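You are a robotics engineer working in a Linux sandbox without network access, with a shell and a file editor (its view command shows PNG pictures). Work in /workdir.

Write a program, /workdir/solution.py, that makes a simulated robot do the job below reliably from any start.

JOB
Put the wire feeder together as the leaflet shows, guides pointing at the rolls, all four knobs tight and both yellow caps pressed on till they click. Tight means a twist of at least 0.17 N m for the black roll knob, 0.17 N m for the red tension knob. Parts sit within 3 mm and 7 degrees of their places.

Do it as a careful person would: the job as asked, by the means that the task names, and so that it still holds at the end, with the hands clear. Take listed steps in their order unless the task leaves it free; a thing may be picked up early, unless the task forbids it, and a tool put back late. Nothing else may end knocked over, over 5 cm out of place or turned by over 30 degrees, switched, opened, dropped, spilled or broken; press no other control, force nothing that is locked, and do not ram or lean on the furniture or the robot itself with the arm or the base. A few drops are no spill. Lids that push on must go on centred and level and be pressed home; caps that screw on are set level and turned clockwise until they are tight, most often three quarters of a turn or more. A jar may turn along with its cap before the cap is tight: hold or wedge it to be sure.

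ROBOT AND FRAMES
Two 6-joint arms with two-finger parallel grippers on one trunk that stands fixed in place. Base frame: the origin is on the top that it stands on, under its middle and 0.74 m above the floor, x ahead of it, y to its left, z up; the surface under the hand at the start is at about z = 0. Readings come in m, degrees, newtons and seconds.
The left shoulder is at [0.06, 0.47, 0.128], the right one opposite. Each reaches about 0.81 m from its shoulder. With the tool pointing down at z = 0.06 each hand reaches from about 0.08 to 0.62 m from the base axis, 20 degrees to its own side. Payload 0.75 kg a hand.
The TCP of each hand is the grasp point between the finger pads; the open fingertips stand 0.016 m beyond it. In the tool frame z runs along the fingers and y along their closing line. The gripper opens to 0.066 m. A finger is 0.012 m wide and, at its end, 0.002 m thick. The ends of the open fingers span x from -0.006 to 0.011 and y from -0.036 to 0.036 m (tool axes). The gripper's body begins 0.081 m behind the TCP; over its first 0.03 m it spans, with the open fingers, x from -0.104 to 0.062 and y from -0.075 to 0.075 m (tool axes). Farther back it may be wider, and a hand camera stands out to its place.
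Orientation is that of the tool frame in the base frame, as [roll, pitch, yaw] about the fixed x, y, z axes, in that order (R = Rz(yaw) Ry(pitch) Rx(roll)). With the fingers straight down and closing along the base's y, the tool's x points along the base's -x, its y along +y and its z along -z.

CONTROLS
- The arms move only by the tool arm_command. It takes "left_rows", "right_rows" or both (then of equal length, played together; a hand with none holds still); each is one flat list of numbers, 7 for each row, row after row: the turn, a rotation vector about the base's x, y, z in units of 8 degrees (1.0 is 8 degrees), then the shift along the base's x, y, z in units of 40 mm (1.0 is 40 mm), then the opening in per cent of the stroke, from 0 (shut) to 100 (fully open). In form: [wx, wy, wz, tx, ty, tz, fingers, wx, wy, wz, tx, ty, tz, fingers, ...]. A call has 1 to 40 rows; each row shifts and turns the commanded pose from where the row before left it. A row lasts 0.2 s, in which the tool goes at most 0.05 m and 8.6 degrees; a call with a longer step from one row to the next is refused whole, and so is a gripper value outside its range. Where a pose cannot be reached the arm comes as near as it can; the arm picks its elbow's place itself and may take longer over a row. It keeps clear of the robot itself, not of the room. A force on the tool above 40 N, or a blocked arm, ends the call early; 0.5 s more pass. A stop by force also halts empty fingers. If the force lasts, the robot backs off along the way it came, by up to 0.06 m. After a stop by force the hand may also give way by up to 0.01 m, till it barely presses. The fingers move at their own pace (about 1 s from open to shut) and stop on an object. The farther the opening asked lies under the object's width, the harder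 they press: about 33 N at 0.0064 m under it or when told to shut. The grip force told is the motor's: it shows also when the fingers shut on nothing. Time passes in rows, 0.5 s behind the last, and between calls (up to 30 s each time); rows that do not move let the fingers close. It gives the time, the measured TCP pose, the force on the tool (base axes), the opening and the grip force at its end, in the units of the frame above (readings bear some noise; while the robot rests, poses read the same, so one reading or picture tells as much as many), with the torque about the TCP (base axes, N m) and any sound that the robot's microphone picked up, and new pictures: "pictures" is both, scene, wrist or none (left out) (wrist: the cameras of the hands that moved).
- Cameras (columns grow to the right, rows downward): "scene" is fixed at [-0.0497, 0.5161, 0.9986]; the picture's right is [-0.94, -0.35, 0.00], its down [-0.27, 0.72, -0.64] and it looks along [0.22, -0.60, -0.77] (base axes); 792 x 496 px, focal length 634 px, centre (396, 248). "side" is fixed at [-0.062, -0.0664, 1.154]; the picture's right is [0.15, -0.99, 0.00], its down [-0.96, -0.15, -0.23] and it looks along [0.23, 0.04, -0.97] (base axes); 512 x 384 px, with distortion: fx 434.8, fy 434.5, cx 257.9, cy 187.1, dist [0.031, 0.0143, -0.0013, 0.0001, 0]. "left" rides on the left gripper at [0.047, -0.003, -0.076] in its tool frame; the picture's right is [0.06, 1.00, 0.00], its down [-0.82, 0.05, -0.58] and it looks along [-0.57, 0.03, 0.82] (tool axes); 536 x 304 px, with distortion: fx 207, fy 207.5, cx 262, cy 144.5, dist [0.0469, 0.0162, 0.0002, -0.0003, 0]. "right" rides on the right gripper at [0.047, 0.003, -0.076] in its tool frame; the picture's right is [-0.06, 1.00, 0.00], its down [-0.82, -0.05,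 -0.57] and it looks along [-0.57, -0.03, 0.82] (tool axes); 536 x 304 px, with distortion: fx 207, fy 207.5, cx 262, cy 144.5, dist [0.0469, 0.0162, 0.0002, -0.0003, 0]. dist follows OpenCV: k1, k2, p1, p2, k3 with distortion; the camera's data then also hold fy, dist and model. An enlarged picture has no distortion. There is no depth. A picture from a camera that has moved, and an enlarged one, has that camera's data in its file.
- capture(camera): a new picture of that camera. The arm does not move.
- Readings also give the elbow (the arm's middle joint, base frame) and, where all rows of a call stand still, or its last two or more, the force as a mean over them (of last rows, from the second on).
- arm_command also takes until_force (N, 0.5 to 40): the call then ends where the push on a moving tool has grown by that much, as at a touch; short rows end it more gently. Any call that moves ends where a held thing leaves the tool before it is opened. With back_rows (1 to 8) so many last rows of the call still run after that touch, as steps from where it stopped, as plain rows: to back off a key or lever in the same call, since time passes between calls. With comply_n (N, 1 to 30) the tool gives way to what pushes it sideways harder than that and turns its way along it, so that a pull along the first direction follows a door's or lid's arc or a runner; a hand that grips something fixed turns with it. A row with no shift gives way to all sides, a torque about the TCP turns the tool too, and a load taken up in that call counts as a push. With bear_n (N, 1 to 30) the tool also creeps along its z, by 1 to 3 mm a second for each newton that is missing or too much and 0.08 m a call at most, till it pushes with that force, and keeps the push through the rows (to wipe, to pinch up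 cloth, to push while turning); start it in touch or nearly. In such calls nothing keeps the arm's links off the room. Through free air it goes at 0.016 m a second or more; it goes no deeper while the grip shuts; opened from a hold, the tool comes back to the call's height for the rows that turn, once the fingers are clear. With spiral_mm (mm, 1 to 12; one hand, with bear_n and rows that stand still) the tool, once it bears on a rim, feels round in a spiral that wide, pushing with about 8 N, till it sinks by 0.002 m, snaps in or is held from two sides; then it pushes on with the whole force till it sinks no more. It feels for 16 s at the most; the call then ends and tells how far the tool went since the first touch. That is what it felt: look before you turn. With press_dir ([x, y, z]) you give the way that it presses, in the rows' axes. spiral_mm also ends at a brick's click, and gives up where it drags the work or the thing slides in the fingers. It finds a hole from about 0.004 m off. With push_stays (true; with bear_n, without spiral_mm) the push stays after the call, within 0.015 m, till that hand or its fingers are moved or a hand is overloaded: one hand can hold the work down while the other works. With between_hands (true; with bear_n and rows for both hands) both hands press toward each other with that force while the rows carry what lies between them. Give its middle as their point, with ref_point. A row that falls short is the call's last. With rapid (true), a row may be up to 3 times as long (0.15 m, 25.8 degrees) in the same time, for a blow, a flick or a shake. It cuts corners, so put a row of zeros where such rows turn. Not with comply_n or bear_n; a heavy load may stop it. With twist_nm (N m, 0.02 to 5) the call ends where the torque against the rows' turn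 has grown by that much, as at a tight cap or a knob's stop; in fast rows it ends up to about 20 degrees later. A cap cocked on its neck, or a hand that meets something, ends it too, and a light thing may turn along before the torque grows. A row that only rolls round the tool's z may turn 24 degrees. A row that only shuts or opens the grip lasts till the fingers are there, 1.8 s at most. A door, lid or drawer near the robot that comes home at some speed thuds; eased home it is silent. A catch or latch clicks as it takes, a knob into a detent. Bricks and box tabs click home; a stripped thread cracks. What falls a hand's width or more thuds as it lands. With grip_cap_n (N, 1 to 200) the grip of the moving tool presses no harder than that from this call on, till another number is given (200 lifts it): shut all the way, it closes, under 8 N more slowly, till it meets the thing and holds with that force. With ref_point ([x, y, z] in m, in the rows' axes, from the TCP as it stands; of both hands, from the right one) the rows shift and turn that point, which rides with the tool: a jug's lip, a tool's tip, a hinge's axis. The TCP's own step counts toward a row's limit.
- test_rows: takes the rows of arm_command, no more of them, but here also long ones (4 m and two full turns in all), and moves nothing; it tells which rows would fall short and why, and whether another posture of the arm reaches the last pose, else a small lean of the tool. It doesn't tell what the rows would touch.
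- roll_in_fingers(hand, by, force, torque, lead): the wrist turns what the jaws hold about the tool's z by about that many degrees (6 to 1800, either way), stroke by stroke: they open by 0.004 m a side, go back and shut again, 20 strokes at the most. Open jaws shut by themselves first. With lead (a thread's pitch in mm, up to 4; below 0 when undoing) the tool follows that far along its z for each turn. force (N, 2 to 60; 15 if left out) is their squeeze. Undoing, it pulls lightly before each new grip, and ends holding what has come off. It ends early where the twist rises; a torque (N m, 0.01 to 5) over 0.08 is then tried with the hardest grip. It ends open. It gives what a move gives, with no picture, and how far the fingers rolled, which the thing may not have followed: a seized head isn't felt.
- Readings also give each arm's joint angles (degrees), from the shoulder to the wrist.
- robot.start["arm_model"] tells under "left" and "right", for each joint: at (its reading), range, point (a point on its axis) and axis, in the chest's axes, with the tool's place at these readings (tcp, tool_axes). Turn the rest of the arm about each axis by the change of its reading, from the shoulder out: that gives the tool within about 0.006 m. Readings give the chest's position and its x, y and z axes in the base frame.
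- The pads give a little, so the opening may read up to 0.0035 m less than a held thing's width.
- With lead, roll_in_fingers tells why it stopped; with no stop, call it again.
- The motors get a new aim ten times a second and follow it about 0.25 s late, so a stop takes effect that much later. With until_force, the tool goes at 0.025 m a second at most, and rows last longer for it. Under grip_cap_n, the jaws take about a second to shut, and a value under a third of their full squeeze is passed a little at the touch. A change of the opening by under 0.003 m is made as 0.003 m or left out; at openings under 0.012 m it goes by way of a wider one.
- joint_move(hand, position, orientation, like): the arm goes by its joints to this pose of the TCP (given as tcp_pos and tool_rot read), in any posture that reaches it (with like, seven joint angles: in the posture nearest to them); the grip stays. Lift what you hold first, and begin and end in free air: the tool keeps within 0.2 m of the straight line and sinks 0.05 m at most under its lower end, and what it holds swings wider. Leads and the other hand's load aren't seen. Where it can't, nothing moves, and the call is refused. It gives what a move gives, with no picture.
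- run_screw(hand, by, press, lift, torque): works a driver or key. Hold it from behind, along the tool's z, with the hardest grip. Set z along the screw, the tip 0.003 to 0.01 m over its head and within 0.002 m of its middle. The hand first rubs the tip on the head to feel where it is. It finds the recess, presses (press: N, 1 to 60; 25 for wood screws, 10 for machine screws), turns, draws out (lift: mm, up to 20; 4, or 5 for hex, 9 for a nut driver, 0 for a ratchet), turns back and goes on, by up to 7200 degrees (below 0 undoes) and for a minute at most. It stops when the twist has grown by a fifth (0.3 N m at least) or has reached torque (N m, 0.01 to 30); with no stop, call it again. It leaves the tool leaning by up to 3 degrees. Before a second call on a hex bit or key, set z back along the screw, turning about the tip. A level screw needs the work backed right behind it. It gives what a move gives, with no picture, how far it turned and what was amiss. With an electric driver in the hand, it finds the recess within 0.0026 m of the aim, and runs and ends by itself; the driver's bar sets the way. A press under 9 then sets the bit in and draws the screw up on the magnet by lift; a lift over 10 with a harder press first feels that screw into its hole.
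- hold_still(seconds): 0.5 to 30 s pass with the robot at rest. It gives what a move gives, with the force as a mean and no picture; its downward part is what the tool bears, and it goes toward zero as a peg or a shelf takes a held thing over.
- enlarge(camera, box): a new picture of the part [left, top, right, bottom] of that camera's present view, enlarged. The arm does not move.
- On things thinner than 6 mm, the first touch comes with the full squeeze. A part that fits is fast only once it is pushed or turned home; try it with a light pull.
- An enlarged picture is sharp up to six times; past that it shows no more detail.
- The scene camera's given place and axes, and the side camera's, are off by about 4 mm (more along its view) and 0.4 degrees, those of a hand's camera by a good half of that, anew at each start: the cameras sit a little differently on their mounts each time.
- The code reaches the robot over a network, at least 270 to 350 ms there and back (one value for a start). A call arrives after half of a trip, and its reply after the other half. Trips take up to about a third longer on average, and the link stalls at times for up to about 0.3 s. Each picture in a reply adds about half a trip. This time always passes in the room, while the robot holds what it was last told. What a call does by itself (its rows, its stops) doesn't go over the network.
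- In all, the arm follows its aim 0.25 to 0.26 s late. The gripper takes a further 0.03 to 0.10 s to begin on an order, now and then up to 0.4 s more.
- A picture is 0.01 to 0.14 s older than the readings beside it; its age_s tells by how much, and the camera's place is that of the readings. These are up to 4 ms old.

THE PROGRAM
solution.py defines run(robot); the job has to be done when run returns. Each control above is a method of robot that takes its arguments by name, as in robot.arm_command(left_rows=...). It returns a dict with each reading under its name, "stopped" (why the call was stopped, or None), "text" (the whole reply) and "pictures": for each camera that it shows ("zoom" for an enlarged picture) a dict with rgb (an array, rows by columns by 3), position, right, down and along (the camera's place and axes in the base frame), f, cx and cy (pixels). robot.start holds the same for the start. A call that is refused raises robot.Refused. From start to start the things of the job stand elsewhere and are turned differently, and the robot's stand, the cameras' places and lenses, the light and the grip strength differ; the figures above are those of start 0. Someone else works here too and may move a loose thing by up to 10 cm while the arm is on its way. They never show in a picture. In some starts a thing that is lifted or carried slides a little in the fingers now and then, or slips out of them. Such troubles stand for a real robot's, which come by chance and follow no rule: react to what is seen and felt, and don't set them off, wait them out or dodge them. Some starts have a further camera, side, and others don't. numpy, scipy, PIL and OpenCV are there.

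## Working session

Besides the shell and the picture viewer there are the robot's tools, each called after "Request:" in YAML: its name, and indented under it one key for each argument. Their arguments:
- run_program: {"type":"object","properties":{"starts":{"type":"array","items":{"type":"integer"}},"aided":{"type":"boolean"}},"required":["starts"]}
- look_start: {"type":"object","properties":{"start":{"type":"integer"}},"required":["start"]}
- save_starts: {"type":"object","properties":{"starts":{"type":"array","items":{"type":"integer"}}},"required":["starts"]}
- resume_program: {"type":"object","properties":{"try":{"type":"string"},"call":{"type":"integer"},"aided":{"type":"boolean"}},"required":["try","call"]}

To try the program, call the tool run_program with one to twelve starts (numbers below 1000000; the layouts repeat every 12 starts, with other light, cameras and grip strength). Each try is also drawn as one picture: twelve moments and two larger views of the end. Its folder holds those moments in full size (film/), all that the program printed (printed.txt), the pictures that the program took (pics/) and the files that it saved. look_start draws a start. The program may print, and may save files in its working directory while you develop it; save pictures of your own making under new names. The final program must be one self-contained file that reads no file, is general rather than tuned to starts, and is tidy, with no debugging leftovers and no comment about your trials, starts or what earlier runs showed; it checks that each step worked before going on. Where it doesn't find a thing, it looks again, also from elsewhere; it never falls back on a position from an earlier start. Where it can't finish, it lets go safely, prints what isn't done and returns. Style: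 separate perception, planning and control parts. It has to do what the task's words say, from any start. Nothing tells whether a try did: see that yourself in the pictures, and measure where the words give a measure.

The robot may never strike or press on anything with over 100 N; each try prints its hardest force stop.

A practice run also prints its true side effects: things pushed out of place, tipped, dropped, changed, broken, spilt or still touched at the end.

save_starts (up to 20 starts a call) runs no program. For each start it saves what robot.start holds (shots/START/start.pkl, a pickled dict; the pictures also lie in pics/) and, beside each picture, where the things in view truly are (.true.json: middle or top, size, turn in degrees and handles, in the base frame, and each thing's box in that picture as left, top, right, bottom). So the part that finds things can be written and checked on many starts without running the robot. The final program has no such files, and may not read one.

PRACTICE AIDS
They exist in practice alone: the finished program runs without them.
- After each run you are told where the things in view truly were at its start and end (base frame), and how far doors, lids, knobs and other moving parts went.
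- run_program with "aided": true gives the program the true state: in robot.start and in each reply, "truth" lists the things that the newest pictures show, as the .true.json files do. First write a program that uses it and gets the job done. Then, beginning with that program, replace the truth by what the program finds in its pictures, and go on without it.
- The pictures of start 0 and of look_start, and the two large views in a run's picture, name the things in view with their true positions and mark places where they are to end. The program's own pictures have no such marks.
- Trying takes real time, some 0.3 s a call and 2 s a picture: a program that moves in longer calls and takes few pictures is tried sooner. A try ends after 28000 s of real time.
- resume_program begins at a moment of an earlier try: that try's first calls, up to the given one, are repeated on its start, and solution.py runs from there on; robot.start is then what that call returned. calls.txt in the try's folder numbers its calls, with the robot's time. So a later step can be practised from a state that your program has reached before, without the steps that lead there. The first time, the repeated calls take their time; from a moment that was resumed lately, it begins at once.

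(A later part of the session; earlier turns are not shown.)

```bash
cd /workdir; cat src/00_head.py src/70_job.py
```

```text
"""Puts the wire feeder together in the leaflet's order: guides, drive rolls, roll knobs, pressure arms, caps, tension knobs.

Perception fits solid models of the feeder and its parts to the edges and colours in the hand camera's
pictures. The feeder's plate also serves as a gauge, from which the errors of the arm and its camera are learnt.

Planning chooses grasps, routes and places to look from that the arm can reach and that touch nothing.

Control moves the right hand through the steps and checks each one: parts by their height and their look on
the seat, knobs by their twist, caps by their click. The left hand passes on what the right can't get at.
After a setback the hand draws up, looks again and takes the step up anew.

Lengths are in metres and angles in radians unless a section says otherwise; a pose is a 4 x 4 matrix.
"""

import itertools
from collections import Counter
from contextlib import contextmanager, suppress
from dataclasses import dataclass
from functools import cache, cached_property

import cv2
import numpy as np
from scipy.spatial import ConvexHull, cKDTree
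from scipy.spatial.transform import Rotation
np.set_printoptions(precision=1, suppress=True, linewidth=200)  #D
# =============================================================================
# Control: the job
# =============================================================================

class Fitter:
    """Carries out the leaflet's steps in their order, looking, feeling and listening as it goes."""

    TIGHT = 0.17

    def __init__(self, hand):
        self.hand, self.arm, self.bench, self.planner = hand, hand.arm, hand.bench, hand.planner
        self.done = set()
        self.goes, self.strokes = Counter(), Counter()

    def open_steps(self):
        return [step for step in LEAFLET_STEPS if step not in self.done]

    # ---- putting parts on their seats

    def off_seat(self, step):
        """How far the held part is from its seat: aside, and above."""
        offset = (self.hand.tool() @ self.hand.held.pose)[:3, 3] - self.bench.seat(step)[:3, 3]
        print(f"   t={self.arm.reply['t']} off seat", offset / MM, 'tilt', round(tilt_of(self.hand.tool() @ self.hand.held.pose) / DEG, 1), 'F', self.arm.reading('ft_force'))  #D
        return np.linalg.norm(offset[:2]), offset[2]

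    def is_down(self, step):
        aside, above = self.off_seat(step)
        return aside < 4 * MM and above < step.rest + 2.2 * MM

    def bear(self, *push, **options):
        self.arm.bear(*push, **options)
        self.hand.check_hold()

    def sink(self, step):
        """Bears down lightly for as long as the part goes down."""
        before, above = np.inf, self.off_seat(step)[1]
        for _ in range(8):
            if above < step.rest + MM or (above > before - 1.5 * MM and self.arm.load > 4.5):
                return
            self.bear(5, 5 + int((above - step.rest) / (3 * MM)))
            before, above = above, self.off_seat(step)[1]

    def feel_in(self, step, stage):
        """Seeks the fit for a part that bears on a rim: in a spiral, or by turning it to and fro."""
        print('   FEEL', stage)  #D
        partly_in = self.off_seat(step)[1] < step.entry - 3.5 * MM
        if step.kind.period and (stage == 1) != partly_in:
            self.bear(4, 0, np.repeat((1, -1, -1, 1), 4)[:, None] * np.r_[Z * DEG, 0, 0, 0])
            self.sink(step)
        else:
            self.bear(6, 2, spiral_mm=4)

    def insert(self, step):
        """Brings the held part over its seat and works it down; tells whether the grasp allowed that."""
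        hand = self.hand
        for _ in range(4):
            placement = self.planner.placement(step, hand.held.pose, self.arm.angles)
            if placement is None:
                return False

            def over_seat(height):
                return shifted(self.bench.seat(step) @ placement[1] @ inverse(hand.held.pose), (step.entry + height) * Z)

            hand.travel(self.planner.posture(over_seat(34 * MM)))
            hand.look()
            if self.planner.placement(step, hand.held.pose, self.arm.angles) is None:
                return False
            self.arm.sounds.clear()
            hand.lower_to(over_seat(3 * MM), 1.8 * MM, 12 * MM)
            self.sink(step)
            for stage in range(3):
                if self.is_down(step):
                    break
                self.feel_in(step, stage)
            if step.fastening != 'snap' or not self.is_down(step):
                hand.look()
            if self.is_down(step):
                return True
            hand.go(over_seat(40 * MM), 0.3)
        raise Setback('the part does not go down onto its seat')

    def clicked(self):
        """Whether the last thing heard of a cap was its click, not the pop with which it comes off."""
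        heard = ' '.join(self.arm.sounds)
        return max(heard.rfind('snap'), heard.rfind('click')) > heard.rfind('pop')

    def press_home(self):
        """Presses the held cap down till it clicks."""
        for force in (14, 22, 30):
            if not self.clicked():
                self.bear(force, 10)
        if not self.clicked():
            raise Setback('the cap did not click')

    def place(self, step):
        """Fetches a part and puts it on its seat, by way of a new grasp where the first doesn't fit there."""
        for _ in range(5):
            if not self.hand.held:
                self.hand.pick_up(step)
            if self.hand.grasp.firm and self.insert(step):
                if step.fastening == 'snap':
                    self.press_home()
                self.bench.fitted.append(step)
                return
            self.hand.set_down()
        raise Setback('the part cannot be taken up in a way that fits')

    # ---- screwing knobs down

    def over_knob(self, step):
        """The tool's pose for gripping a knob on its thread, with the wrist rolled as it is."""
        height = max(0.0, step.rest - (1 + self.strokes[step]) * MM) + step.kind.grips[0][0][2] + PINCH[2] + 1.5 * MM
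        return upright(self.bench.seat(step)[:3, 3] + height * Z, heading(self.hand.tool()[:3, 0])) @ FINGERS_DOWN

    def centre_on_knob(self, step, tolerance, rise=0.0):
        pose = shifted(self.over_knob(step), rise * Z)
        for _ in range(3):
            if np.linalg.norm(step_between(pose, self.hand.tool()) * (0.05, 0.05, 0, 1, 1, 0.5)) > tolerance:
                self.hand.go(pose, 0.3)

    def regrip_knob(self, step, roll, force):
        """Lets go of the knob, rolls the wrist to an angle with the fingers raised clear of the guides, and grips again."""
        arm, width = self.arm, step.kind.grips[0][2]
        arm.open(width + 20 * MM)
        self.centre_on_knob(step, 3 * MM, 9 * MM)
        arm.roll(roll - arm.angles[5])
        self.centre_on_knob(step, 1.5 * MM)
        arm.shut(force)
        if not arm.grips(width):
            raise Setback('the knob is not between the fingers')

    def tighten(self, step):
        """Turns a knob slowly with the full grip; tells whether the twist rose until it was tight.

        The reading bears noise and the wrist's friction, so it has to pass TIGHT by as much as the grip can give.
        """
        self.regrip_knob(step, -60 * DEG, 200)
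        twists, enough = [], self.TIGHT + np.interp(self.arm.reading('grip_force'), (20, 26), (0.09, 0.14))
        while len(twists) < 20 and (len(twists) < 4 or max(twists[-3:]) > 0.12):
            self.arm.roll(4 * DEG)
            twists.append(self.arm.twist)
            if len(twists) > 1 and np.mean(twists[-2:]) > enough:
                print('   tight', self.strokes[step], [float(t) for t in twists])  #D
                return True
        print('   not tight', [float(t) for t in twists])  #D
        return False

    def screw_down(self, step):
        """Runs a knob down its thread with a light grip, pressing on it at first, and tightens it."""
        arm, hand = self.arm, self.hand
        if not hand.held:
            hand.travel(self.planner.inspections(step, arm.angles)[0], step.kind.grips[0][2] + 20 * MM)
            hand.lower_to(self.over_knob(step), 3 * MM, 28 * MM)
        hand.held = None
        for _ in range(14):
            self.regrip_knob(step, -163 * DEG, 15)
            push = {'bear_n': 4} if self.strokes[step] < 2 else {'sink': MM}
            binds = arm.roll(325 * DEG, twist_nm=0.15, **push) or arm.twist > 0.13
            print(f"   t={arm.reply['t']} stroke", round(arm.angles[5] / DEG), arm.twist, arm.opening, arm.load)  #D
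            if binds and self.strokes[step] < 2:
                print('   COCKED')  #D
                arm.shut()
                arm.roll(-163 * DEG - arm.angles[5])
                continue
            self.strokes[step] += 1
            if binds and self.tighten(step):
                return
        raise Setback('the knob does not get tight')

    # ---- checking

    def sits_right(self, step, seen):
        off = step_between(self.bench.seat(step), seen.pose)
        return seen.contrast > 0.1 and seen.likeness > 0.75 and np.linalg.norm(off[:3]) < 6 * DEG and off[5] < step.rest + 3 * MM

    def unseat(self, step, seen):
        """Opens a step again; its part counts as a loose one, where it was seen or wherever it is found."""
        print('  UNSEAT', step, seen and (seen.contrast, seen.support))  #D
        self.bench.fitted.remove(step)
        self.done.discard(step)
        del self.strokes[step]
        if seen and seen.contrast > 0.3:
            self.bench.loose.append(Part(step.kind, upright(seen.pose[:3, 3], heading(seen.pose[:3, 0]))))
        else:
            self.bench.upset.add(step.kind)
            self.hand.lost_at = self.bench.seat(step)[:3, 3] * (1, 1, 0)

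    def inspect(self, step):
        """Looks at a seat from close by, from several sides if need be; opens the step again if its part is amiss."""
        seen = None
        print('  INSPECT', step)  #D
        for posture in self.planner.inspections(step, self.arm.angles)[:3]:
            self.hand.travel(posture, FULL_OPENING)
            seen = self.bench.see_seated(self.hand.look(), step) or seen
            if seen and self.sits_right(step, seen):
                return
        self.unseat(step, seen)

    def confirm(self, steps):
        """Checks the parts of these steps, and any other in view that no knob or cap holds down."""
        for step in self.bench.fitted[::-1]:
            if not any(other.holds_down(step) for other in self.bench.fitted) and (step in steps or not step.fastening):
                seen = self.bench.see_seated(self.hand.view, step)
                if (seen and not self.sits_right(step, seen)) or (not seen and step in steps):
                    self.inspect(step)

    # ---- the whole

    def take_stock(self, step):
        """After a setback: finds out whether a part that was let go of at its seat is on it."""
        lost_at = self.hand.lost_at
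        if lost_at is not None and step not in self.bench.fitted and np.hypot(*(self.bench.seat(step)[:3, 3] - lost_at)[:2]) < 40 * MM:
            self.bench.fitted.append(step)
        if step in self.bench.fitted:
            self.hand.lost_at = None
            self.inspect(step)

    def carry_out(self, step):
        """One go at a step, from finding the part to checking it on its seat. Every second go begins with an empty hand."""
        print('=====', step, 'call', len(self.arm.robot.log) - 1)  #D
        self.goes[step] += 1
        if self.hand.held and self.goes[step] % 2 == 0:
            self.hand.start_afresh()
        self.take_stock(step)
        if step not in self.bench.fitted:
            self.place(step)
        if step.fastening == 'thread':
            self.screw_down(step)
        self.hand.let_go()
        if step.fastening == 'snap' and not self.clicked():
            self.unseat(step, self.bench.see_seated(self.hand.view, step))
            raise Setback('the cap is not fast')
        self.done.add(step)
        self.confirm([step])

    def assemble(self):
        self.hand.persist('finding the feeder', self.hand.survey)
        for _ in range(2 * len(LEAFLET_STEPS)):
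            step = self.open_steps()[0]
            self.hand.persist(step, self.carry_out, step)
            if not self.open_steps():
                print('===== last check call', len(self.arm.robot.log) - 1)  #D
                self.hand.persist('the last check', self.confirm, LEAFLET_STEPS)
            if not self.open_steps():
                return


def run(robot):
    hand = Hand(robot, 'right', helper=Hand(robot, 'left'))
    fitter = Fitter(hand)
    global FITTER; FITTER = fitter  #D
    try:
        fitter.assemble()
    except Setback as setback:
        print(f'Giving up: {setback}.')
    hand.withdraw()
    left = fitter.open_steps()
    print('Not done: ' + ', '.join(map(str, left)) if left else 'The feeder is assembled.')
```

```bash
cd /workdir; cat src/65_handling.py src/60_arm.py
```

```text
# =============================================================================
# Control: looking, fetching and putting down
# =============================================================================

class Hand:
    """A hand with its camera: it checks each move, and knows what it holds. A helper passes it what it can't get at."""

    def __init__(self, robot, side, helper=None):
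        self.arm, self.helper = Arm(robot, side), helper
        pictures = robot.start['pictures']
        self.first_shot = (pictures[side], self.arm.angles, self.arm.opening)
        self.view = View(pictures[side])
        self.fixed_views = [View(pictures[name]) for name in ('scene', 'side') if name in pictures]
        self.calibration = Calibration(self.arm.chain, inverse(self.arm.chain.pose(self.arm.angles)) @ self.view.pose)
        self.bench = Bench(self.calibration)
        self.planner = Planner(self.bench)
        self.held = self.grasp = self.lost_at = None
        self.times_helped = Counter()

    def tool(self):
        return self.calibration.tool(self.arm.angles)

    # ---- looking

    def look(self):
        """Takes a picture with the hand camera and learns from it about the held part or the loose ones."""
        picture = self.arm.picture()
        self.view = self.bench.take_in(picture, self.arm.angles, self.arm.opening, self.held)
        if self.held:
            self.bench.see_held(picture, self.arm.opening, self.held)
        else:
            self.bench.scan(self.view)
        return self.view

    def find_feeder(self):
        """The rough pose of the feeder's plate, looked for from more places if need be."""
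        views = [*self.fixed_views, self.view]
        for posture in self.planner.lookouts():
            plate = find_plate(views)
            if plate is not None:
                return plate
            self.travel(posture)
            views.append(View(self.arm.picture()))
        raise Setback('the feeder is nowhere to be seen')

    def get_bearings(self):
        """Looks at the plate from several sides to learn the arm's errors; notes the leaflets and parts in view."""
        arm, bench, shots = self.arm, self.bench, []
        print('  plate', self.calibration.plate()[:3, 3] / MM, heading(self.calibration.plate()[:3, 0]) / DEG)  #D
        for pose in self.planner.bearings():
            posture = self.planner.posture(pose)
            if posture is not None:
                self.travel(posture, FULL_OPENING)
                shots.append((arm.picture(), arm.angles, arm.opening))
                self.calibration.see_fingers(View(shots[-1][0]), arm.opening)
                self.view = bench.take_in(*shots[-1], least_support=0.6)
        views = bench.gauge(shots)
        if sum(view.misfit < Calibration.NO_FIT for view in views) < 3:
            raise Setback('the feeder is not where it seemed to be')
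        own_views = [*views, bench.take_in(*self.first_shot, least_support=1.0)]
        bench.leaflets = find_leaflets(own_views + self.fixed_views, [1.0] * len(own_views) + [0.3] * len(self.fixed_views))
        for self.view in views:
            bench.scan(self.view)

    def survey(self):
        self.helper.withdraw()
        self.calibration.begin(self.find_feeder())
        self.get_bearings()
        self.search(self.bench.missing())

    def search(self, kinds, near=None, looks=12):
        """Looks over the table, or around a given place, until no part of these kinds is missing."""
        interest = 1.0 / (1 + 10 * self.bench.times_seen) if near is None else np.exp(-np.linalg.norm(TABLE_GRID - near, axis=1) / 0.06)
        interest = interest * self.bench.open_table()
        viewpoints = self.planner.viewpoints()
        for _ in range(looks):
            if not set(kinds) & set(self.bench.missing()):
                return
            print('  search', [k.name for k in self.bench.missing()])  #D
            self.travel(self.planner.best_viewpoint(self.view, viewpoints, interest, self.arm.angles), FULL_OPENING)
            interest = interest * (1 - 0.9 * self.bench.table_in(self.look()))

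    # ---- moving

    def move(self, path, pace=1.0, **options):
        stopped = self.arm.follow(path, pace, **options)
        self.check_hold()
        if stopped:
            raise Setback(stopped)

    def check_hold(self):
        """Makes sure that the held part is still between the fingers as it was taken."""
        if not self.held or (self.arm.grips(self.grasp.width) and not self.arm.stopped):
            return
        self.arm.shut()
        if self.arm.grips(self.grasp.width):
            return
        self.bench.upset.add(self.held.kind)
        if self.arm.opening > 2 * MM:
            self.grasp.width, self.grasp.firm = self.arm.opening + MM, False
            raise Setback('the part has shifted in the fingers')
        self.held, self.lost_at = None, self.tool()[:3, 3] * (1, 1, 0)
        raise Setback('the part has slipped out of the fingers')

    def travel(self, posture, opening=None):
        """Goes to a posture over whatever is in the way, the fingers taking a new opening as it goes."""
        if posture is None:
            raise Setback('a pose is out of reach')
        if opening:
            self.arm.set_opening(opening)
        self.move(self.planner.route(self.arm.angles, posture, max(opening or 0, self.arm.opening), self.held)[0])

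    def go(self, pose, pace, **options):
        """A short, straight move; gives how far the tool ends from the pose."""
        posture = self.calibration.angles_for(pose, self.arm.angles)
        if posture is None:
            raise Setback('a pose is out of reach')
        self.move([posture], pace, **options)
        miss = step_between(pose, self.tool())  #D
        print(f"   t={self.arm.reply['t']} miss", miss[:3] / DEG, miss[3:] / MM, 'F', self.arm.reading('ft_force'))  #D
        return self.tool()[:3, 3] - pose[:3, 3]

    def rise(self, height):
        self.go(self.planner.above(self.tool(), height), 0.4)

    def lower_to(self, pose, tolerance, last_leg):
        """Comes down to a pose in stages, each making up for where the soft joints left the one before."""
        for again in range(3):
            if again:
                self.go(self.planner.above(pose, last_leg + 20 * MM), 0.4)
            if np.hypot(*self.go(self.planner.above(pose, last_leg), 0.25)[:2]) > 3.5 * MM:
                self.go(self.planner.above(pose, last_leg - 3 * MM), 0.12)
            miss = self.go(pose, 0.12, until_force=20)
            if miss[2] > 2 * MM and self.arm.load < 9:
                miss = self.go(pose, 0.12, until_force=20)
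            if miss[2] > 4 * MM and self.arm.load > 9:
                raise Setback('something is in the way')
            if np.hypot(*miss[:2]) < tolerance and miss[2] < 5 * MM:
                break
        return miss

    def recover(self):
        """After a setback: draws the hand up and takes a fresh look."""
        if not self.held:
            self.arm.open(self.arm.opening + 10 * MM * (self.arm.aperture == 0))
        if self.tool()[2, 3] < 0.14:
            try:
                self.rise(50 * MM)
            except Setback:
                toward_the_open = unit(self.calibration.plate()[:3, 3] + 0.2 * Z - self.tool()[:3, 3])
                self.go(shifted(self.tool(), 50 * MM * toward_the_open), 0.4)
        if not self.held:
            self.arm.open(FULL_OPENING)
        self.look()

    def persist(self, name, action, *arguments, tries=8):
        """Tries an action until it goes through without a setback."""
        for again in range(tries):
            try:
                if again:
                    self.recover()
                return action(*arguments)
            except Setback as setback:
                print(f'{name}: {setback}')
                print('  SETBACK at call', len(self.arm.robot.log) - 1)  #D
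        raise Setback(f'{name} went wrong too often')

    @contextmanager
    def attempt(self, tool, kind):
        """If what is tried with a part at a pose of the tool goes wrong, that pose is shunned, and the part may have tipped."""
        try:
            yield
        except Setback:
            self.planner.shunned.append(tool)
            self.bench.upset.add(kind)
            raise

    # ---- fetching

    def can_be_helped(self, part, step):
        """Whether the part lies on the helper's side, and the helper hasn't failed with it time and again."""
        return (self.helper is not None and self.times_helped[step] < 2
                and min((self, self.helper), key=lambda hand: np.linalg.norm(hand.arm.chain.shoulder - part.middle)) is self.helper)

    def get_help(self, part, step):
        """Stands back while the helper moves a part to where this hand can take it."""
        print('  HELP', part.middle / MM, 'call', len(self.arm.robot.log) - 1)  #D
        helper = self.helper
        self.times_helped[step] += 1
        self.withdraw()
        helper.bench.learn_from(self.bench)
        helper.calibration.begin(self.calibration.plate())
        self.lost_at = helper.lost_at = part.middle * (1, 1, 0)
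        try:
            helper.persist('finding the feeder', helper.get_bearings, tries=2)
            self.lost_at = helper.persist(step, helper.pass_on, step, self.planner, tries=4)
        finally:
            helper.withdraw()

    def pass_on(self, step, taker):
        """Moves a part for the step to where another arm, given by its planner, can take it; gives that place."""
        if not self.held:
            self.pick_up(step)
        self.set_down(taker)
        return self.tool()[:3, 3] * (1, 1, 0)

    def choose(self, step):
        """The part that is best to take for a step, and the grasp for it; one that lies on the feeder comes first."""
        for looks in (10, 20):
            near, self.lost_at = self.lost_at, None
            self.search([step.kind], near, looks)
            grasps = {part: self.planner.grasp_for(part, step, self.arm.angles) for part in self.bench.parts_of(step.kind)}
            costs = {part: grasp.cost - 100 * (part.level > 10 * MM) if grasp else np.inf for part, grasp in grasps.items()}
            for part in sorted(costs, key=costs.get):
                passed = costs[part] > Planner.AWKWARD and self.can_be_helped(part, step)
                if grasps[part] and not passed:
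                    return part, grasps[part]
                print('  NO GRASP', part.middle / MM, tilt_of(part.pose) / DEG, costs[part])  #D
                self.bench.loose.remove(part)
                if passed:
                    self.get_help(part, step)
                    return self.choose(step)
        self.bench.upset.add(step.kind)
        raise Setback('no such part was found where the hand can take it')

    def reach_for(self, step):
        """Brings the hand over a part for the step and measures it anew: gives the part, and the grasp for it."""
        for _ in range(6):
            part, grasp = self.choose(step)
            with self.attempt(grasp.tool, part.kind):
                self.travel(grasp.hover, grasp.opening)
            planned_at, part.distance = part.pose, np.inf
            self.look()
            seen_at = min((part.pose @ spin for spin in part.kind.spins), key=lambda pose: np.linalg.norm(pose - planned_at))
            if part.distance == np.inf:
                print('  GONE' if part not in self.bench.loose else '  UNSEEN')  #D
                self.lost_at = planned_at[:3, 3] * (1, 1, 0)
                self.planner.shunned.append(grasp.tool)
                self.bench.loose = [other for other in self.bench.loose if other is not part]
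            elif np.abs(step_between(planned_at, seen_at) * (0.05, 0.05, 0.05, 1, 1, 1)).max() < 6 * MM:
                grasp.tool = seen_at @ inverse(planned_at) @ grasp.tool
                return part, grasp
        raise Setback('the part does not stay where it was seen')

    def pick_up(self, step):
        """Takes hold of a part for the step and lifts it."""
        part, grasp = self.reach_for(step)
        print('  grasp', grasp.tool[:3, 3] / MM, 'lean', round(180 - tilt_of(grasp.tool) / DEG), 'q', grasp.hover / DEG, 'open', grasp.opening / MM, 'cost', round(grasp.cost, 2))  #D
        with self.attempt(grasp.tool, part.kind):
            miss = self.lower_to(grasp.tool, 2.5 * MM, 22 * MM)
            if max(np.hypot(*miss[:2]), miss[2]) > 5 * MM:
                raise Setback('the fingers did not get down beside the part')
            if self.arm.load > 10:
                self.rise(2 * MM)
            self.arm.shut()
            print('   width', self.arm.opening / MM, self.arm.reading('grip_force'))  #D
            if not self.arm.grips(grasp.width):
                raise Setback('the fingers did not close on the part')
        aside = self.planner.way_out(part)
        self.bench.loose.remove(part)
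        self.held, self.grasp = Part(part.kind, shifted(grasp.hold, (inverse(self.tool()) @ grasp.tool)[:3, 3] * (1, 0, 1))), grasp
        if aside is not None:
            print('  ASIDE', aside / MM)  #D
            self.go(shifted(self.tool(), aside + 3 * MM * Z), 0.12)
        self.rise(self.planner.HOVER)
        self.look()

    def let_go(self, gap=5 * MM):
        """Opens the fingers a little, draws them up without brushing the part, and looks down on it."""
        holding, self.held = self.tool(), None
        self.arm.open(self.arm.opening + MM + 2 * gap)
        self.go(self.planner.above(holding, 55 * MM), 0.35)
        self.arm.open(FULL_OPENING)
        self.look()

    def set_down(self, taker=None):
        """Stands the held part on a free spot of the table, for its own arm or another to take."""
        spot = self.planner.set_down(self.held, self.grasp.width, self.arm.angles, taker or self.planner)
        if spot is None:
            raise Setback('there is no free spot to set the part down')
        print('  set down at', spot[:3, 3] / MM, tilt_of(spot) / DEG)  #D
        with self.attempt(spot @ inverse(self.held.pose), self.held.kind):
            self.travel(self.planner.posture(self.planner.above(spot @ inverse(self.held.pose), self.planner.HOVER)))
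            self.look()
            self.lower_to(shifted(spot @ inverse(self.held.pose), 4 * MM * Z), 6 * MM, 15 * MM)
        self.arm.bear(4, 5)
        place = (self.tool() @ self.held.pose)[:3, 3]
        print('   down', (place - spot[:3, 3]) / MM)  #D
        self.bench.loose.append(Part(self.held.kind, shifted(spot, (place - spot[:3, 3]) * (1, 1, 0))))
        self.let_go(10 * MM)

    def start_afresh(self):
        """Puts the held part down and takes new bearings, as either may have been misjudged."""
        print('  AFRESH')  #D
        self.bench.upset.add(self.held.kind)
        self.set_down()
        self.get_bearings()

    def withdraw(self):
        """Puts down what it still holds, if need be right where it is, and parks high over the table."""
        if self.held:
            with suppress(Setback):
                self.set_down()
        with suppress(Setback):
            if self.held:
                self.arm.bear(4, 30)
            if self.arm.aperture == 0:
                self.let_go()
            if self.tool()[2, 3] < 0.18:
                self.travel(self.planner.posture(self.planner.above(self.tool(), 0.2 - self.tool()[2, 3])), FULL_OPENING)
        with suppress(Setback):
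            self.travel(self.planner.parking(), FULL_OPENING)
# =============================================================================
# Control: the arm
# =============================================================================

class Setback(Exception):
    """A move didn't work out; the step is taken up again after a fresh look."""


class Arm:
    """Moves one arm and its fingers, and keeps its latest readings.

    Every move counts from where the arm is measured to be, which takes out its sag. A joint trails
    its command by its SLACK, so one that changes direction is given that much ahead.
    """

    ROW_TURN, ROW_ROLL, ROW_SHIFT = 8 * DEG, 23 * DEG, 40 * MM
    SLACK = np.array([0.12, 0.58, 0.45, 0.12, 0.2, 0.2]) * DEG
    STIFFNESS = 2.3 / MM
    STILL = np.zeros(6)

    def __init__(self, robot, side):
        self.robot, self.side = robot, side
        self.chain = Chain(robot.start, side)
        self.aperture = 100.0
        self.commanded_axis = None
        self.sounds = []
        self._take(robot.start)

    def _take(self, reply):
        self.reply = reply
        pose = frame(self.reading('tcp_pos'), Rotation.from_euler('xyz', self.reading('tool_rot') * DEG).as_matrix())
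        self.angles = self.chain.solve(pose, self.chain.angles(self.reading('joint angles')))[0]
        self.opening = float(self.reading('grip_width'))
        self.load, self.twist = self.reading('ft_force')[2], self.reading('ft_torque')[2]
        shortfall = reply.get(f'{self.side} hand out of reach, approached as far as the arm can', '')
        self.stopped = reply['stopped'] or (shortfall if 'would meet' in shortfall else None)
        if self.commanded_axis is None or self.stopped:
            self.commanded_axis, self.trailing = pose[:3, 2], np.zeros(6)
        if reply.get('heard'):
            self.sounds.append(str(reply['heard']))
        if reply.get('heard') or self.stopped: print('   >>', reply.get('heard'), '|', self.stopped)  #D

    def reading(self, name):
        return np.array(self.reply[f'{self.side}_{name}'], float)

    def picture(self):
        return self.robot.capture(camera=self.side)['pictures'][self.side]

    def send(self, steps, **options):
        """Plays steps of the tool (rotation vector and shift), one to a row; gives why it stopped, if it did."""
        steps = np.reshape(steps, (-1, 6))
        rows = np.c_[steps[:, :3] / self.ROW_TURN, steps[:, 3:] / self.ROW_SHIFT, np.full(len(steps), self.aperture)]
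        try:
            reply = self.robot.arm_command(**{f'{self.side}_rows': rows.ravel().tolist()}, **options)
        except self.robot.Refused as refusal:
            self.commanded_axis = self.chain.pose(self.angles)[:3, 2]
            raise Setback(f'a move was refused: {refusal}') from refusal
        for step in steps:
            self.commanded_axis = turn(step[:3]) @ self.commanded_axis
        self._take(reply)
        return self.stopped

    def follow(self, path, pace=1.0, **options):
        """Goes through a list of postures; gives why it stopped, if it did."""
        steps = []
        for start, end in zip([self.angles, *path], path):
            lead = np.clip(self.trailing + self.SLACK * (end - start) / (0.6 * DEG), -self.SLACK, self.SLACK) - self.trailing
            self.trailing += lead
            count, excess = 1, np.inf
            while excess > 1:
                poses = [self.chain.pose(angles) for angles in np.linspace(start, end, count + 1)]
                leg = np.array([step_between(*pair) for pair in zip(poses, poses[1:])])
                excess = max(np.linalg.norm(leg[:, :3], axis=1).max() / self.ROW_TURN,
                             np.linalg.norm(leg[:, 3:], axis=1).max() / (pace * self.ROW_SHIFT))
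                count = max(count + 1, int(count * excess))
            steps += [step_between(poses[0], self.chain.pose(start + lead)), *leg]
        steps.append(self.STILL)
        return next(filter(None, (self.send(steps[i:i + 40], **options) for i in range(0, len(steps), 40))), None)

    def roll(self, angle, sink=0.0, **options):
        """Turns the tool about its own axis, clockwise as seen from behind; gives why it stopped, if it did."""
        count = int(abs(angle) / self.ROW_ROLL) + 1
        return self.send([np.r_[self.commanded_axis * angle, -sink * Z] / count] * count, **options)

    def bear(self, force, rows, steps=(), **options):
        """Sinks for so many rows, until the tool bears down with this force, and keeps that up through the steps."""
        return self.send([self.STILL] * rows + list(steps), bear_n=force, press_dir=[0.0, 0.0, -1.0], **options)

    def set_opening(self, opening):
        """The opening that the fingers take during the next move."""
        self.aperture = float(np.clip(100 * opening / FULL_OPENING, 0, 100))

    def open(self, opening):
        """Opens the fingers; from a hold it first takes its push off them."""
        if self.aperture == 0:
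            if self.load > 6:
                self.send([np.r_[0, 0, 0, (self.load - 3) / self.STIFFNESS * Z] / 2] * 2)
            self.trailing = np.zeros(6)
        self.set_opening(opening)
        self.send([self.STILL])

    def shut(self, force=200):
        self.set_opening(0)
        self.send([self.STILL] * 2, grip_cap_n=force)

    def grips(self, width):
        return abs(self.opening + MM - width) < 4 * MM
```

```bash
cd /workdir; ls runs | tail -30; ls runs/*027* | head -40
```

```text
023_start137
023_start138
023_start139
023_start140
023_start141
024_start131
024_start138
025_start113
025_start131
025_start138
025_start68
025_start73
025_start9
026_start19
026_start26
026_start68
026_start73
026_start9
027_start142
027_start143
027_start144
027_start145
027_start146
027_start147
027_start148
027_start149
027_start150
027_start151
027_start152
027_start153
runs/027_start142:
calls.txt
film
film.png
pics
printed.txt
solution.py

runs/027_start143:
calls.txt
film
film.png
pics
printed.txt
solution.py

runs/027_start144:
calls.txt
film
film.png
pics
printed.txt
solution.py

runs/027_start145:
calls.txt
film
film.png
pics
printed.txt
solution.py

runs/027_start146:
calls.txt
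film
film.png
pics
printed.txt
solution.py
```

```bash
cd /workdir; cat src/55_planner.py src/45_bench.py
```

```text
# =============================================================================
# Planning: grasps, routes and places to look from
# =============================================================================

@dataclass
class Grasp:
    """A way to take hold of a part: the tool's pose, and the part's pose in the tool once it is held."""
    tool: np.ndarray
    hold: np.ndarray
    width: float
    firm: bool
    opening: float = FULL_OPENING
    hover: np.ndarray = None
    cost: float = 0.0


class Planner:
    """Chooses poses and ways for the hand that it can reach and that touch nothing."""

    REACH = 0.592
    HOVER = 42 * MM
    PITCHES = np.array([0, 12, 22, 32, 42, 48, 54]) * DEG
    ROLLS = np.array([0, 10, 18]) * DEG
    DETOUR, AWKWARD = 3.0, 10.0

    def __init__(self, bench):
        self.bench, self.calibration, self.chain = bench, bench.calibration, bench.calibration.chain
        self.shunned = []

    def posture(self, pose):
        """The joint readings for a true pose of the tool, or None where it has no comfortable ones."""
        wrist = self.chain.wrist(pose)
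        if not 0.12 < np.linalg.norm(wrist) < self.REACH or TRUNK.clearance(self.chain.shoulder + wrist[None]) < 65 * MM:
            return None
        angles = self.calibration.angles_for(pose, self.chain.elbow_up(pose))
        if angles is None or angles[4] < 12 * DEG or abs(angles[3]) > 100 * DEG:
            return None
        return angles if (np.abs(self.chain.limits - angles[:, None]).min() > 4 * DEG
                          and (np.clip(angles, *self.chain.limits.T) == angles).all()) else None

    def above(self, pose, rise):
        """The pose raised, and drawn toward the shoulder where it would be out of reach."""
        wrist = self.chain.wrist(pose) + rise * Z
        farthest = np.sqrt((self.REACH - MM) ** 2 - wrist[2] ** 2)
        return shifted(pose, rise * Z - wrist * (1, 1, 0) * max(0.0, 1 - farthest / np.hypot(*wrist[:2])))

    @staticmethod
    def clearance(points, solids):
        """The least distance of points from solids, up to 30 mm."""
        least = 30 * MM
        for shape, pose in solids:
            local = carry(inverse(pose), points)
            near = local[np.linalg.norm(local - shape.middle, axis=1) < shape.radius + least]
            if len(near):
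                least = min(least, shape.clearance(near).min())
        return least

    def route(self, start, goal, opening, held=None):
        """Postures that lead to the goal over everything in the way, no higher than need be, and the room they have to spare."""
        points, solids = hand_points(opening), self.bench.solids()
        if held:
            points = np.r_[points, carry(held.pose, held.kind.shape.points)]

        def room(pose):
            placed = carry(pose, points)
            return min(self.clearance(placed, solids), placed[:, 2].min() - 25 * MM)

        ends = [self.calibration.tool(angles) for angles in (start, goal)]
        room_at_ends = np.array([room(pose) for pose in ends])

        def spare(pose):
            away = np.linalg.norm([pose[:3, 3] - end[:3, 3] for end in ends], axis=1)
            return room(pose) - min(22 * MM, (room_at_ends - 3 * MM + 0.2 * away).min())

        options = []
        for height in (0, 0.09, 0.12, 0.15, 0.19, 0.25, 0.32):
            vias = [self.posture(self.above(pose, height - pose[2, 3])) for pose in ends if pose[2, 3] < height]
            if any(via is None for via in vias):
                continue
            path = [*vias, goal]
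            samples = np.concatenate([np.linspace(a, b, 3 + int(np.abs((b - a) * (1, 1, 1, 0.5, 0.5, 0.25)).max() / 0.04))
                                      for a, b in zip([start, *path], path)])
            options.append((path, min(spare(self.calibration.tool(angles)) for angles in samples)))
            if options[-1][1] >= 0:
                break
        if options[-1][1] < 0: print('   ROUTE TIGHT', [round(o[1] / MM) for o in options])  #D
        return max(options, key=lambda option: option[1])

    def pinches(self, part, firm, pitch, roll):
        """The grasps of a part for which the tool leans this much from the vertical."""
        for spin, (point, closing, width) in itertools.product(part.kind.spins, part.kind.grips if firm else part.kind.spare_grips):
            pose = part.pose @ spin
            point, closing = carry(pose, point), pose[:3, :3] @ closing
            if abs(closing[2]) > 0.14:
                continue
            sides = (closing, -closing) if part.kind.period > np.pi else (closing,)
            for across, lean in itertools.product(sides, {(r, p, 0.0) for r in (-roll, roll) for p in (-pitch, pitch)}):
                down = unit(across[2] * across - Z)
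                axes = np.column_stack([np.cross(across, down), across, down]) @ turn(lean)
                tool = frame(point - axes @ PINCH, axes)
                too_deep = max(0.0, 1.5 * MM - carry(tool, hand_points(width + 16 * MM))[:, 2].min()) / -axes[2, 2]
                if too_deep < 5.5 * MM:
                    tool = shifted(tool, -too_deep * axes[:, 2])
                    yield Grasp(tool, inverse(tool) @ turned_about(pose, point, turn_onto(across, axes[:, 1])), width, firm)

    def failures_near(self, tool):
        return sum(np.linalg.norm(step_between(tool, pose) * (0.04, 0.04, 0.04, 1, 1, 1)) < 25 * MM for pose in self.shunned)

    def _weigh(self, grasp, solids, angles):
        """Sets a grasp's opening, hover posture and cost; tells whether it can be done."""
        hover_pose = self.above(grasp.tool, self.HOVER)
        grasp.hover = self.posture(hover_pose)
        if grasp.hover is None or abs(grasp.hover[5]) > 160 * DEG or self.posture(grasp.tool) is None:
            return False
        way_down = [nudged(grasp.tool, share * step_between(grasp.tool, hover_pose)) for share in (0, 0.4)]
        rooms = []
        for gap in (12 * MM, 8 * MM, 5 * MM, 3.5 * MM):
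            opening = min(grasp.width + 2 * gap, FULL_OPENING)
            points = np.concatenate([carry(pose, hand_points(opening)) for pose in way_down])
            rooms.append((min(self.clearance(points, solids), 2 * gap), opening))
            if rooms[-1][0] > min(gap, 2 * gap - 8 * MM):
                break
        room, grasp.opening = max(rooms)
        cramped = 10 * np.exp(-room / (5 * MM)) if room > 0 else 10 - 4 * room / MM
        folded = 9 * max(0.0, grasp.hover[2] - 144 * DEG)
        grasp.cost = cramped + folded + 0.15 * abs(grasp.hover[5] - angles[5]) + 1.5 * self.failures_near(grasp.tool)
        return room > -3 * MM

    def way_out(self, part):
        """The level shift that takes a part clear of what it touches before it is lifted, or None if it stands free."""
        solids = self.bench.solids(but=part)
        points = np.concatenate([carry(part.pose, part.kind.shape.points) + rise * Z for rise in (2 * MM, 12 * MM, 22 * MM)])
        if part.level > 10 * MM or self.clearance(points, solids) > 3 * MM:
            return None
        return max((turn(Z * way) @ X * 9 * MM for way in np.arange(0, 360, 30) * DEG), key=lambda shift: self.clearance(points + shift, solids))

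    def placement(self, step, hold, angles):
        """The best way to bring a held part to its seat: (cost, turn of the part on the seat), or None."""
        pinch = carry(inverse(hold), PINCH)
        if tilt_of(FINGERS_DOWN @ hold) > 15 * DEG or np.linalg.norm(pinch[:2] - np.array(step.leading) * MM) > 12 * MM:
            return None
        out_of_view = carry(hold, step.kind.shape.points)[:, 0].max() > 45 * MM
        points, solids, options = hand_points(step.kind.grips[0][2] + 10 * MM), self.bench.solids(), []
        for spin in step.kind.spins[::1 if step.kind.period else 3]:
            tool = self.bench.seat(step) @ spin @ inverse(hold)
            posture = self.posture(tool)
            if posture is not None and abs(posture[5]) < 160 * DEG:
                room = self.clearance(carry(tool, points) + (step.rest + 2 * MM) * Z, solids)
                if room > 0:
                    options.append((4 * np.exp(-room / (2 * MM)) + 0.15 * abs(posture[5] - angles[5]) + 1.5 * out_of_view, spin))
        return min(options, key=lambda option: option[0], default=None)

    @staticmethod
    def best_rest(kind, hold, width):
        """The most upright way in which a part held like this can be laid on the table."""
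        heights = carry(inverse(hold), hand_points(width + 20 * MM)) @ kind.spun_rests[:, 2, :3].T + kind.spun_rests[:, 2, 3]
        return kind.spun_rests[np.argmax(np.minimum(heights.min(axis=0), -4 * MM))]

    def grasp_for(self, part, step, angles):
        """The best grasp of a part, or None. One that can't take it straight to its seat has the cost of a detour."""
        def least_cost(firm, pitch, roll):
            return 3 * pitch + 12 * roll + (0 if firm and np.hypot(pitch, roll) < 15 * DEG else self.DETOUR)

        solids, best = self.bench.solids(but=part), None
        for way in sorted(itertools.product((True, False), self.PITCHES, self.ROLLS), key=lambda way: least_cost(*way)):
            for grasp in self.pinches(part, *way):
                rest = self.best_rest(part.kind, grasp.hold, grasp.width)
                cost = least_cost(*way) + 2 * self.DETOUR * tilt_of(rest)
                if (best and cost >= best.cost) or not self._weigh(grasp, solids, angles):
                    continue
                grasp.cost += cost
                if cost < self.DETOUR and not (best and grasp.cost >= best.cost):
                    placement = self.placement(step, grasp.hold, grasp.hover)
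                    grasp.cost += min(placement[0], 0.9 * self.DETOUR) if placement else self.DETOUR
                if not best or grasp.cost < best.cost:
                    best = grasp
            if best and best.cost <= least_cost(*way):
                break
        return best

    def can_right(self, part):
        """Whether a part that isn't upright can be taken with ease, and so that it can be put down more upright."""
        solids = self.bench.solids()
        return any(tilt_of(self.best_rest(part.kind, grasp.hold, grasp.width)) < tilt_of(part.pose) - 30 * DEG
                   and self._weigh(grasp, solids, np.zeros(6)) and grasp.cost < 1.5
                   for firm in (True, False) for pitch in self.PITCHES for grasp in self.pinches(part, firm, pitch, 0.0))

    def free_spots(self, kind, near, taker):
        """Spots of the table with room for a part and within easy reach of this arm and the taker's, the best first."""
        spots = TABLE_GRID[self.bench.bare_table()]
        room = np.min([shape.clearance(carry(inverse(pose), spots + 5 * MM * Z)) for shape, pose in self.bench.solids()], axis=0)
        merit = np.minimum(room - kind.shape.radius, 45 * MM) - 0.05 * np.linalg.norm(spots - near, axis=1)
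        for chain in (self.chain, taker.chain):
            merit -= np.maximum(np.abs(np.linalg.norm((spots - chain.shoulder)[:, :2], axis=1) - 0.36) - 0.15, 0)
        merit -= np.maximum(0.19 - np.linalg.norm(spots, axis=1), 0)
        return spots[np.argsort(-merit)[:180:3]]

    def set_down(self, held, width, angles, taker):
        """A pose for a held part on a free spot of the table, upright or such that the taker can right it; or None."""
        solids, points = self.bench.solids(), hand_points(min(width + 24 * MM, FULL_OPENING))
        rest = self.best_rest(held.kind, held.pose, width)
        for spot in self.free_spots(held.kind, self.calibration.tool(angles)[:3, 3], taker):
            options = []
            for yaw in np.arange(0, 360, 30) * DEG:
                pose = upright(spot, yaw) @ rest
                tool = pose @ inverse(held.pose)
                hover = self.posture(self.above(tool, self.HOVER))
                if (hover is not None and not self.failures_near(tool) and self.posture(tool) is not None
                        and self.clearance(np.r_[carry(tool, points), carry(pose, held.kind.shape.points)], solids) > 20 * MM):
                    options.append((abs(hover[5] - angles[5]) + abs(hover[3]), pose, hover))
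            for _, pose, hover in sorted(options, key=lambda option: option[0]):
                if ((tilt_of(pose) < 15 * DEG or taker.can_right(Part(held.kind, pose)))
                        and self.route(angles, hover, width, held)[1] > -5 * MM):
                    return pose
        return None

    def parking(self):
        """The posture in which the arm waits, high up and out of the other's way."""
        return self.posture(upright((0.3, self.chain.shoulder[1], 0.28), np.pi) @ FINGERS_DOWN)

    def lookouts(self):
        """Postures high over the table, from which to look for the feeder."""
        return [self.posture(upright((0.25, y, 0.25), np.pi) @ FINGERS_DOWN) for y in (-0.25, -0.08, -0.45, -0.25)]

    def bearings(self):
        """Poses of the tool from which to look at the plate, each reckoned from what is known of it by then."""
        for shift, askew in (((-0.06, 0, 0.2), 0), ((-0.02, -0.1, 0.17), -24), ((0, -0.07, 0.09), 5),
                             ((-0.03, 0.06, 0.16), 23), ((0, 0.05, 0.085), 5)):
            plate = self.calibration.plate()[:3, 3]
            place = self.above(frame(plate + shift) @ FINGERS_DOWN, 0)[:3, 3]
            yield upright(place, heading(place - plate) + askew * DEG) @ FINGERS_DOWN

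    def inspections(self, step, angles):
        """Postures from which to look down on a step's seat, the nearest first."""
        place = self.bench.seat(step)[:3, 3] + 85 * MM * Z
        postures = (self.posture(upright(place, yaw) @ FINGERS_DOWN) for yaw in np.arange(45, 360, 90) * DEG)
        return sorted((posture for posture in postures if posture is not None), key=lambda posture: abs(posture[5] - angles[5]))

    def viewpoints(self):
        """Poses of the tool from which to look over the table."""
        foot, inward = self.chain.shoulder * (1, 1, 0), -np.sign(self.chain.shoulder[1]) * Z
        return [upright(foot + turn(inward * way) @ (out, 0, 0.19), yaw) @ FINGERS_DOWN
                for out in (0.2, 0.3, 0.4, 0.5) for way in np.arange(0, 111, 15) * DEG for yaw in np.arange(0, 360, 45) * DEG]

    def best_viewpoint(self, view, viewpoints, interest, angles):
        """Takes from a list the viewpoint that shows most of the table's points of interest, and gives its posture."""
        points, solids, mount = hand_points(FULL_OPENING), self.bench.solids(), self.calibration.mount()
        here = self.calibration.tool(angles)

        def gain(pose):
            grid = carry(inverse(pose @ mount), TABLE_GRID)
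            effort = np.abs(step_between(here, pose)) @ (0.1, 0.1, 0.1, 1, 1, 1)
            return (interest * view.shows(view.pixels(grid), 12) * ramp(np.linalg.norm(grid, axis=1), 0.5, 0.3)).sum() / (2 + effort)

        viewpoints.sort(key=gain)
        while viewpoints:
            pose = viewpoints.pop()
            posture = self.posture(pose)
            if posture is not None and self.clearance(carry(pose, points), solids) >= 30 * MM:
                return posture
        return None
# =============================================================================
# Perception: what stands on the bench
# =============================================================================

class Bench:
    """What is known of the things on the table; it learns from each picture of the hand camera."""

    def __init__(self, calibration):
        self.calibration = calibration
        self.leaflets = []
        self.loose = []
        self.fitted = []
        self.upset = set()
        self.times_seen = np.zeros(len(TABLE_GRID))
        self.times_bare = np.zeros(len(TABLE_GRID))

    def learn_from(self, other):
        """Takes over what the other hand knows of the bench, but for the loose parts, which each hand has to see itself."""
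        self.leaflets, self.fitted, self.upset, self.loose = other.leaflets, other.fitted, other.upset, []
        self.times_seen, self.times_bare = other.times_seen, other.times_bare

    def seat(self, step):
        return self.calibration.plate() @ step.seat

    def solids(self, but=None):
        """Everything that is in the way of the hand or of the view, as (shape, pose)."""
        fixed = [(PLATE, self.calibration.plate()), (TRUNK, frame()), (ARM_BASE, frame(self.calibration.chain.shoulder * (1, 1, 0)))]
        return (fixed + [(LEAFLET, pose) for pose in self.leaflets]
                + [(step.kind.shape, self.seat(step)) for step in self.fitted if step is not but]
                + [(part.kind.shape, part.pose) for part in self.loose if part is not but])

    def screens(self, view, but=None, margin=1.5 * MM):
        return [(shape, inverse(view.pose) @ pose, margin) for shape, pose in self.solids(but)]

    def needed(self):
        return [step.kind for step in LEAFLET_STEPS if step not in self.fitted]

    def parts_of(self, kind):
        """The likeliest loose parts of a kind, no more of them than the job still needs."""
        return sorted((part for part in self.loose if part.kind is kind), key=lambda part: -part.likeness)[:self.needed().count(kind)]

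    def missing(self):
        """The kinds of which fewer parts are known than the job still needs."""
        return [kind for kind in dict.fromkeys(self.needed()) if len(self.parts_of(kind)) < self.needed().count(kind)]

    def take_in(self, picture, angles, opening, held=None, least_support=0.44):
        """Turns a picture of the hand camera into a view with its true pose, learning from the plate in it."""
        calibration, view = self.calibration, View(picture)
        view.leave_out(finger_shapes(opening), calibration.mount())
        view.pose = calibration.tool(angles) @ calibration.mount()
        screens = self.screens(view)[1:]
        if held:
            screens.append((held.kind.shape, inverse(calibration.mount()) @ held.pose, 4 * MM))
        view.misfit = calibration.see_plate(view, angles, screens, least_support)
        view.pose = calibration.tool(angles) @ calibration.mount()
        view.marks = Colours(view).marks
        return view

    def gauge(self, shots):
        """Settles the calibration by shots of the plate, each (picture, angles, opening), and gives their views.

        One wrong fit misleads all later ones. So where the shots disagree with what has been learnt,
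        it is learnt afresh with each of them first in turn, and what fits them best is kept.
        """
        calibration, outcomes = self.calibration, []
        for again in range(len(shots) + 1):
            if again:
                calibration.begin(calibration.first_plate)
                for picture, angles, opening in shots[again - 1:] + shots[:again - 1]:
                    calibration.see_fingers(View(picture), opening)
                    self.take_in(picture, angles, opening)
            views = [self.take_in(*shot) for shot in shots]
            outcomes.append((sum(view.misfit for view in views), views, dict(vars(calibration))))
            print('  GAUGE' if again else '# gauge', again, [round(float(view.misfit), 1) for view in views])  #D
            if outcomes[-1][0] < 7 * len(shots):
                break
        _, views, learnt = min(outcomes, key=lambda outcome: outcome[0])
        vars(calibration).update(learnt)
        return views

    def see_held(self, picture, opening, held):
        """Measures how a part sits in the fingers, where it may slide along the pads and turn between them."""
        mount, view = self.calibration.mount(), View(picture)
        yaw = 0.01 if not held.kind.period else 3 if held.kind is ROLL else 0.4
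        doubt = about_point(scatter((0.4, 4, yaw), (2, 0.3, 2)), held.pose[:3, 3] - PINCH)
        fit = locate(view, held.kind.shape, inverse(mount) @ held.pose, in_axes(doubt, mount[:3, :3].T),
                     [(finger_shapes(opening), inverse(mount), 0.3 * MM)], 30)
        moved = step_between(held.pose, mount @ fit.pose)  #D
        print('   held', round(fit.support, 2), fit.count, moved[:3] / DEG, moved[3:] / MM)  #D
        held.pose = mount @ fit.pose

    def see_seated(self, view, step):
        """The part that should be on a step's seat as a view shows it, or None if the view can't tell."""
        kind, to_camera, screens = step.kind, inverse(view.pose), self.screens(view, step, 0)
        expected = to_camera @ self.seat(step)
        if np.linalg.norm(expected[:3, 3]) > 0.22 or len(EdgeSet(view, kind.shape, expected, screens)) < 90:
            return None
        doubt = in_axes(scatter((2, 2, 3 if kind.period else 0.01), (0.7, 0.7, 3)), to_camera[:3, :3])
        fit = locate(view, kind.shape, expected, doubt, screens)
        for amiss in [frame((step.rest or step.entry) * Z)] + [upright((0, 0, 0), np.pi)] * (kind.period > np.pi):
            other = locate(view, kind.shape, expected @ amiss, doubt, screens)
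            if other.support > fit.support + 0.08 and other.count > 0.7 * fit.count:
                fit = other
        part = Part(kind, view.pose @ fit.pose, support=fit.support)
        middle = carry(self.seat(step), kind.shape.middle)
        patch = Patch(view, view.marks[kind.colour], middle, kind.shape.radius, PLATE_HEIGHT, self.solids(but=step))
        part.share, part.contrast = patch.judge(kind, part.pose)
        found = step_between(self.seat(step), part.pose)  #D
        print('   seated', step, '|', round(fit.support, 2), fit.count, found[:3] / DEG, found[3:] / MM, round(part.share, 2), round(part.contrast, 2))  #D
        return part

    def table_in(self, view):
        """How well a view shows each point of the table's grid (0 to 1)."""
        eye, points = view.pose[:3, 3], TABLE_GRID + 5 * MM * Z
        shown = view.shows(view.pixels_of_base(points), 12)
        shown[shown] = ~hidden_by(self.solids(), eye, points[shown], 3 * MM)
        return shown * ramp(np.linalg.norm(points - eye, axis=1), 0.45, 0.3)

    def open_table(self):
        """Which points of the table's grid lie clear of everything known."""
        return np.min([shape.clearance(carry(inverse(pose), TABLE_GRID + 5 * MM * Z)) for shape, pose in self.solids()], axis=0) > 0

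    def bare_table(self):
        """Which points of the table's grid lie well inside what was seen to be bare table."""
        doubtful = TABLE_GRID[self.times_bare <= 0.6 * self.times_seen + 0.1]
        inside = (np.abs(TABLE_GRID - TABLE_GRID.mean(axis=0)) < np.ptp(TABLE_GRID, axis=0) / 2 - 0.04)[:, :2].all(axis=1)
        return inside & (cKDTree(doubtful).query(TABLE_GRID)[0] > 0.032)

    def rests(self, kind):
        return kind.rests if kind in self.upset else kind.rests[:1]

    def _see_again(self, view, mark, part):
        """Measures a loose part anew where a view shows it better than any before, and forgets it if it isn't there."""
        ahead, solids = carry(inverse(view.pose), part.middle), self.solids(but=part)
        if np.linalg.norm(ahead) > 0.42 or unit(ahead)[2] < 0.55:
            return
        patch = Patch(view, mark, part.middle, part.kind.shape.radius, part.level, solids)
        seen = Part(part.kind, part.pose, patch.distance, *patch.judge(part.kind, part.pose))
        better = seen.sharpness > 1.1 * part.sharpness
        if seen.share > 0.45 and (better or seen.contrast < 0.25):
            found = match_part(view, mark, part.kind, np.r_[part.middle[:2], part.level], self.rests(part.kind), solids, part.pose)
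            print('   again', part.kind.name, *np.round([found.distance, found.share, found.contrast, found.support], 2), (found.middle - part.middle) / MM)  #D
            if (found.likeness > 0.95 and found.support > 0.3) or (found.contrast > 0.15 and found.support > 0.6):
                vars(part).update(vars(found))
            elif seen.share > 0.65:
                print('   FORGET', part.kind.name, part.middle / MM)  #D
                self.loose.remove(part)

    def scan(self, view):
        """Brings the list of loose parts up to date with what a view shows."""
        eye, marks, shown = view.pose[:3, 3], view.marks, self.table_in(view)
        self.times_seen += shown
        self.times_bare += shown * view.values(marks['wood'], TABLE_GRID)
        for part in list(self.loose):
            self._see_again(view, marks[part.kind.colour], part)

        def covers(part, other):
            return hidden_by([(part.kind.shape, part.pose)], eye, 2 * other.middle[None] - eye, 0)[0]

        wanted = {kind: self.rests(kind) for kind in self.needed()}
        spotted = spot_parts(view, marks, wanted, self.solids(), self.calibration.plate())
        for part in sorted(spotted, key=lambda part: -part.likeness - 4 * part.kind.shape.radius):
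            if (part.share > 0.7 and part.likeness > 1.08 and part.support > 0.37
                    and not any(covers(part, other) or covers(other, part) for other in self.loose)):
                print('   NEW', part.kind.name, *np.round([part.distance, part.share, part.contrast, part.support], 2), part.middle / MM, round(tilt_of(part.pose) / DEG))  #D
                self.loose.append(part)
```

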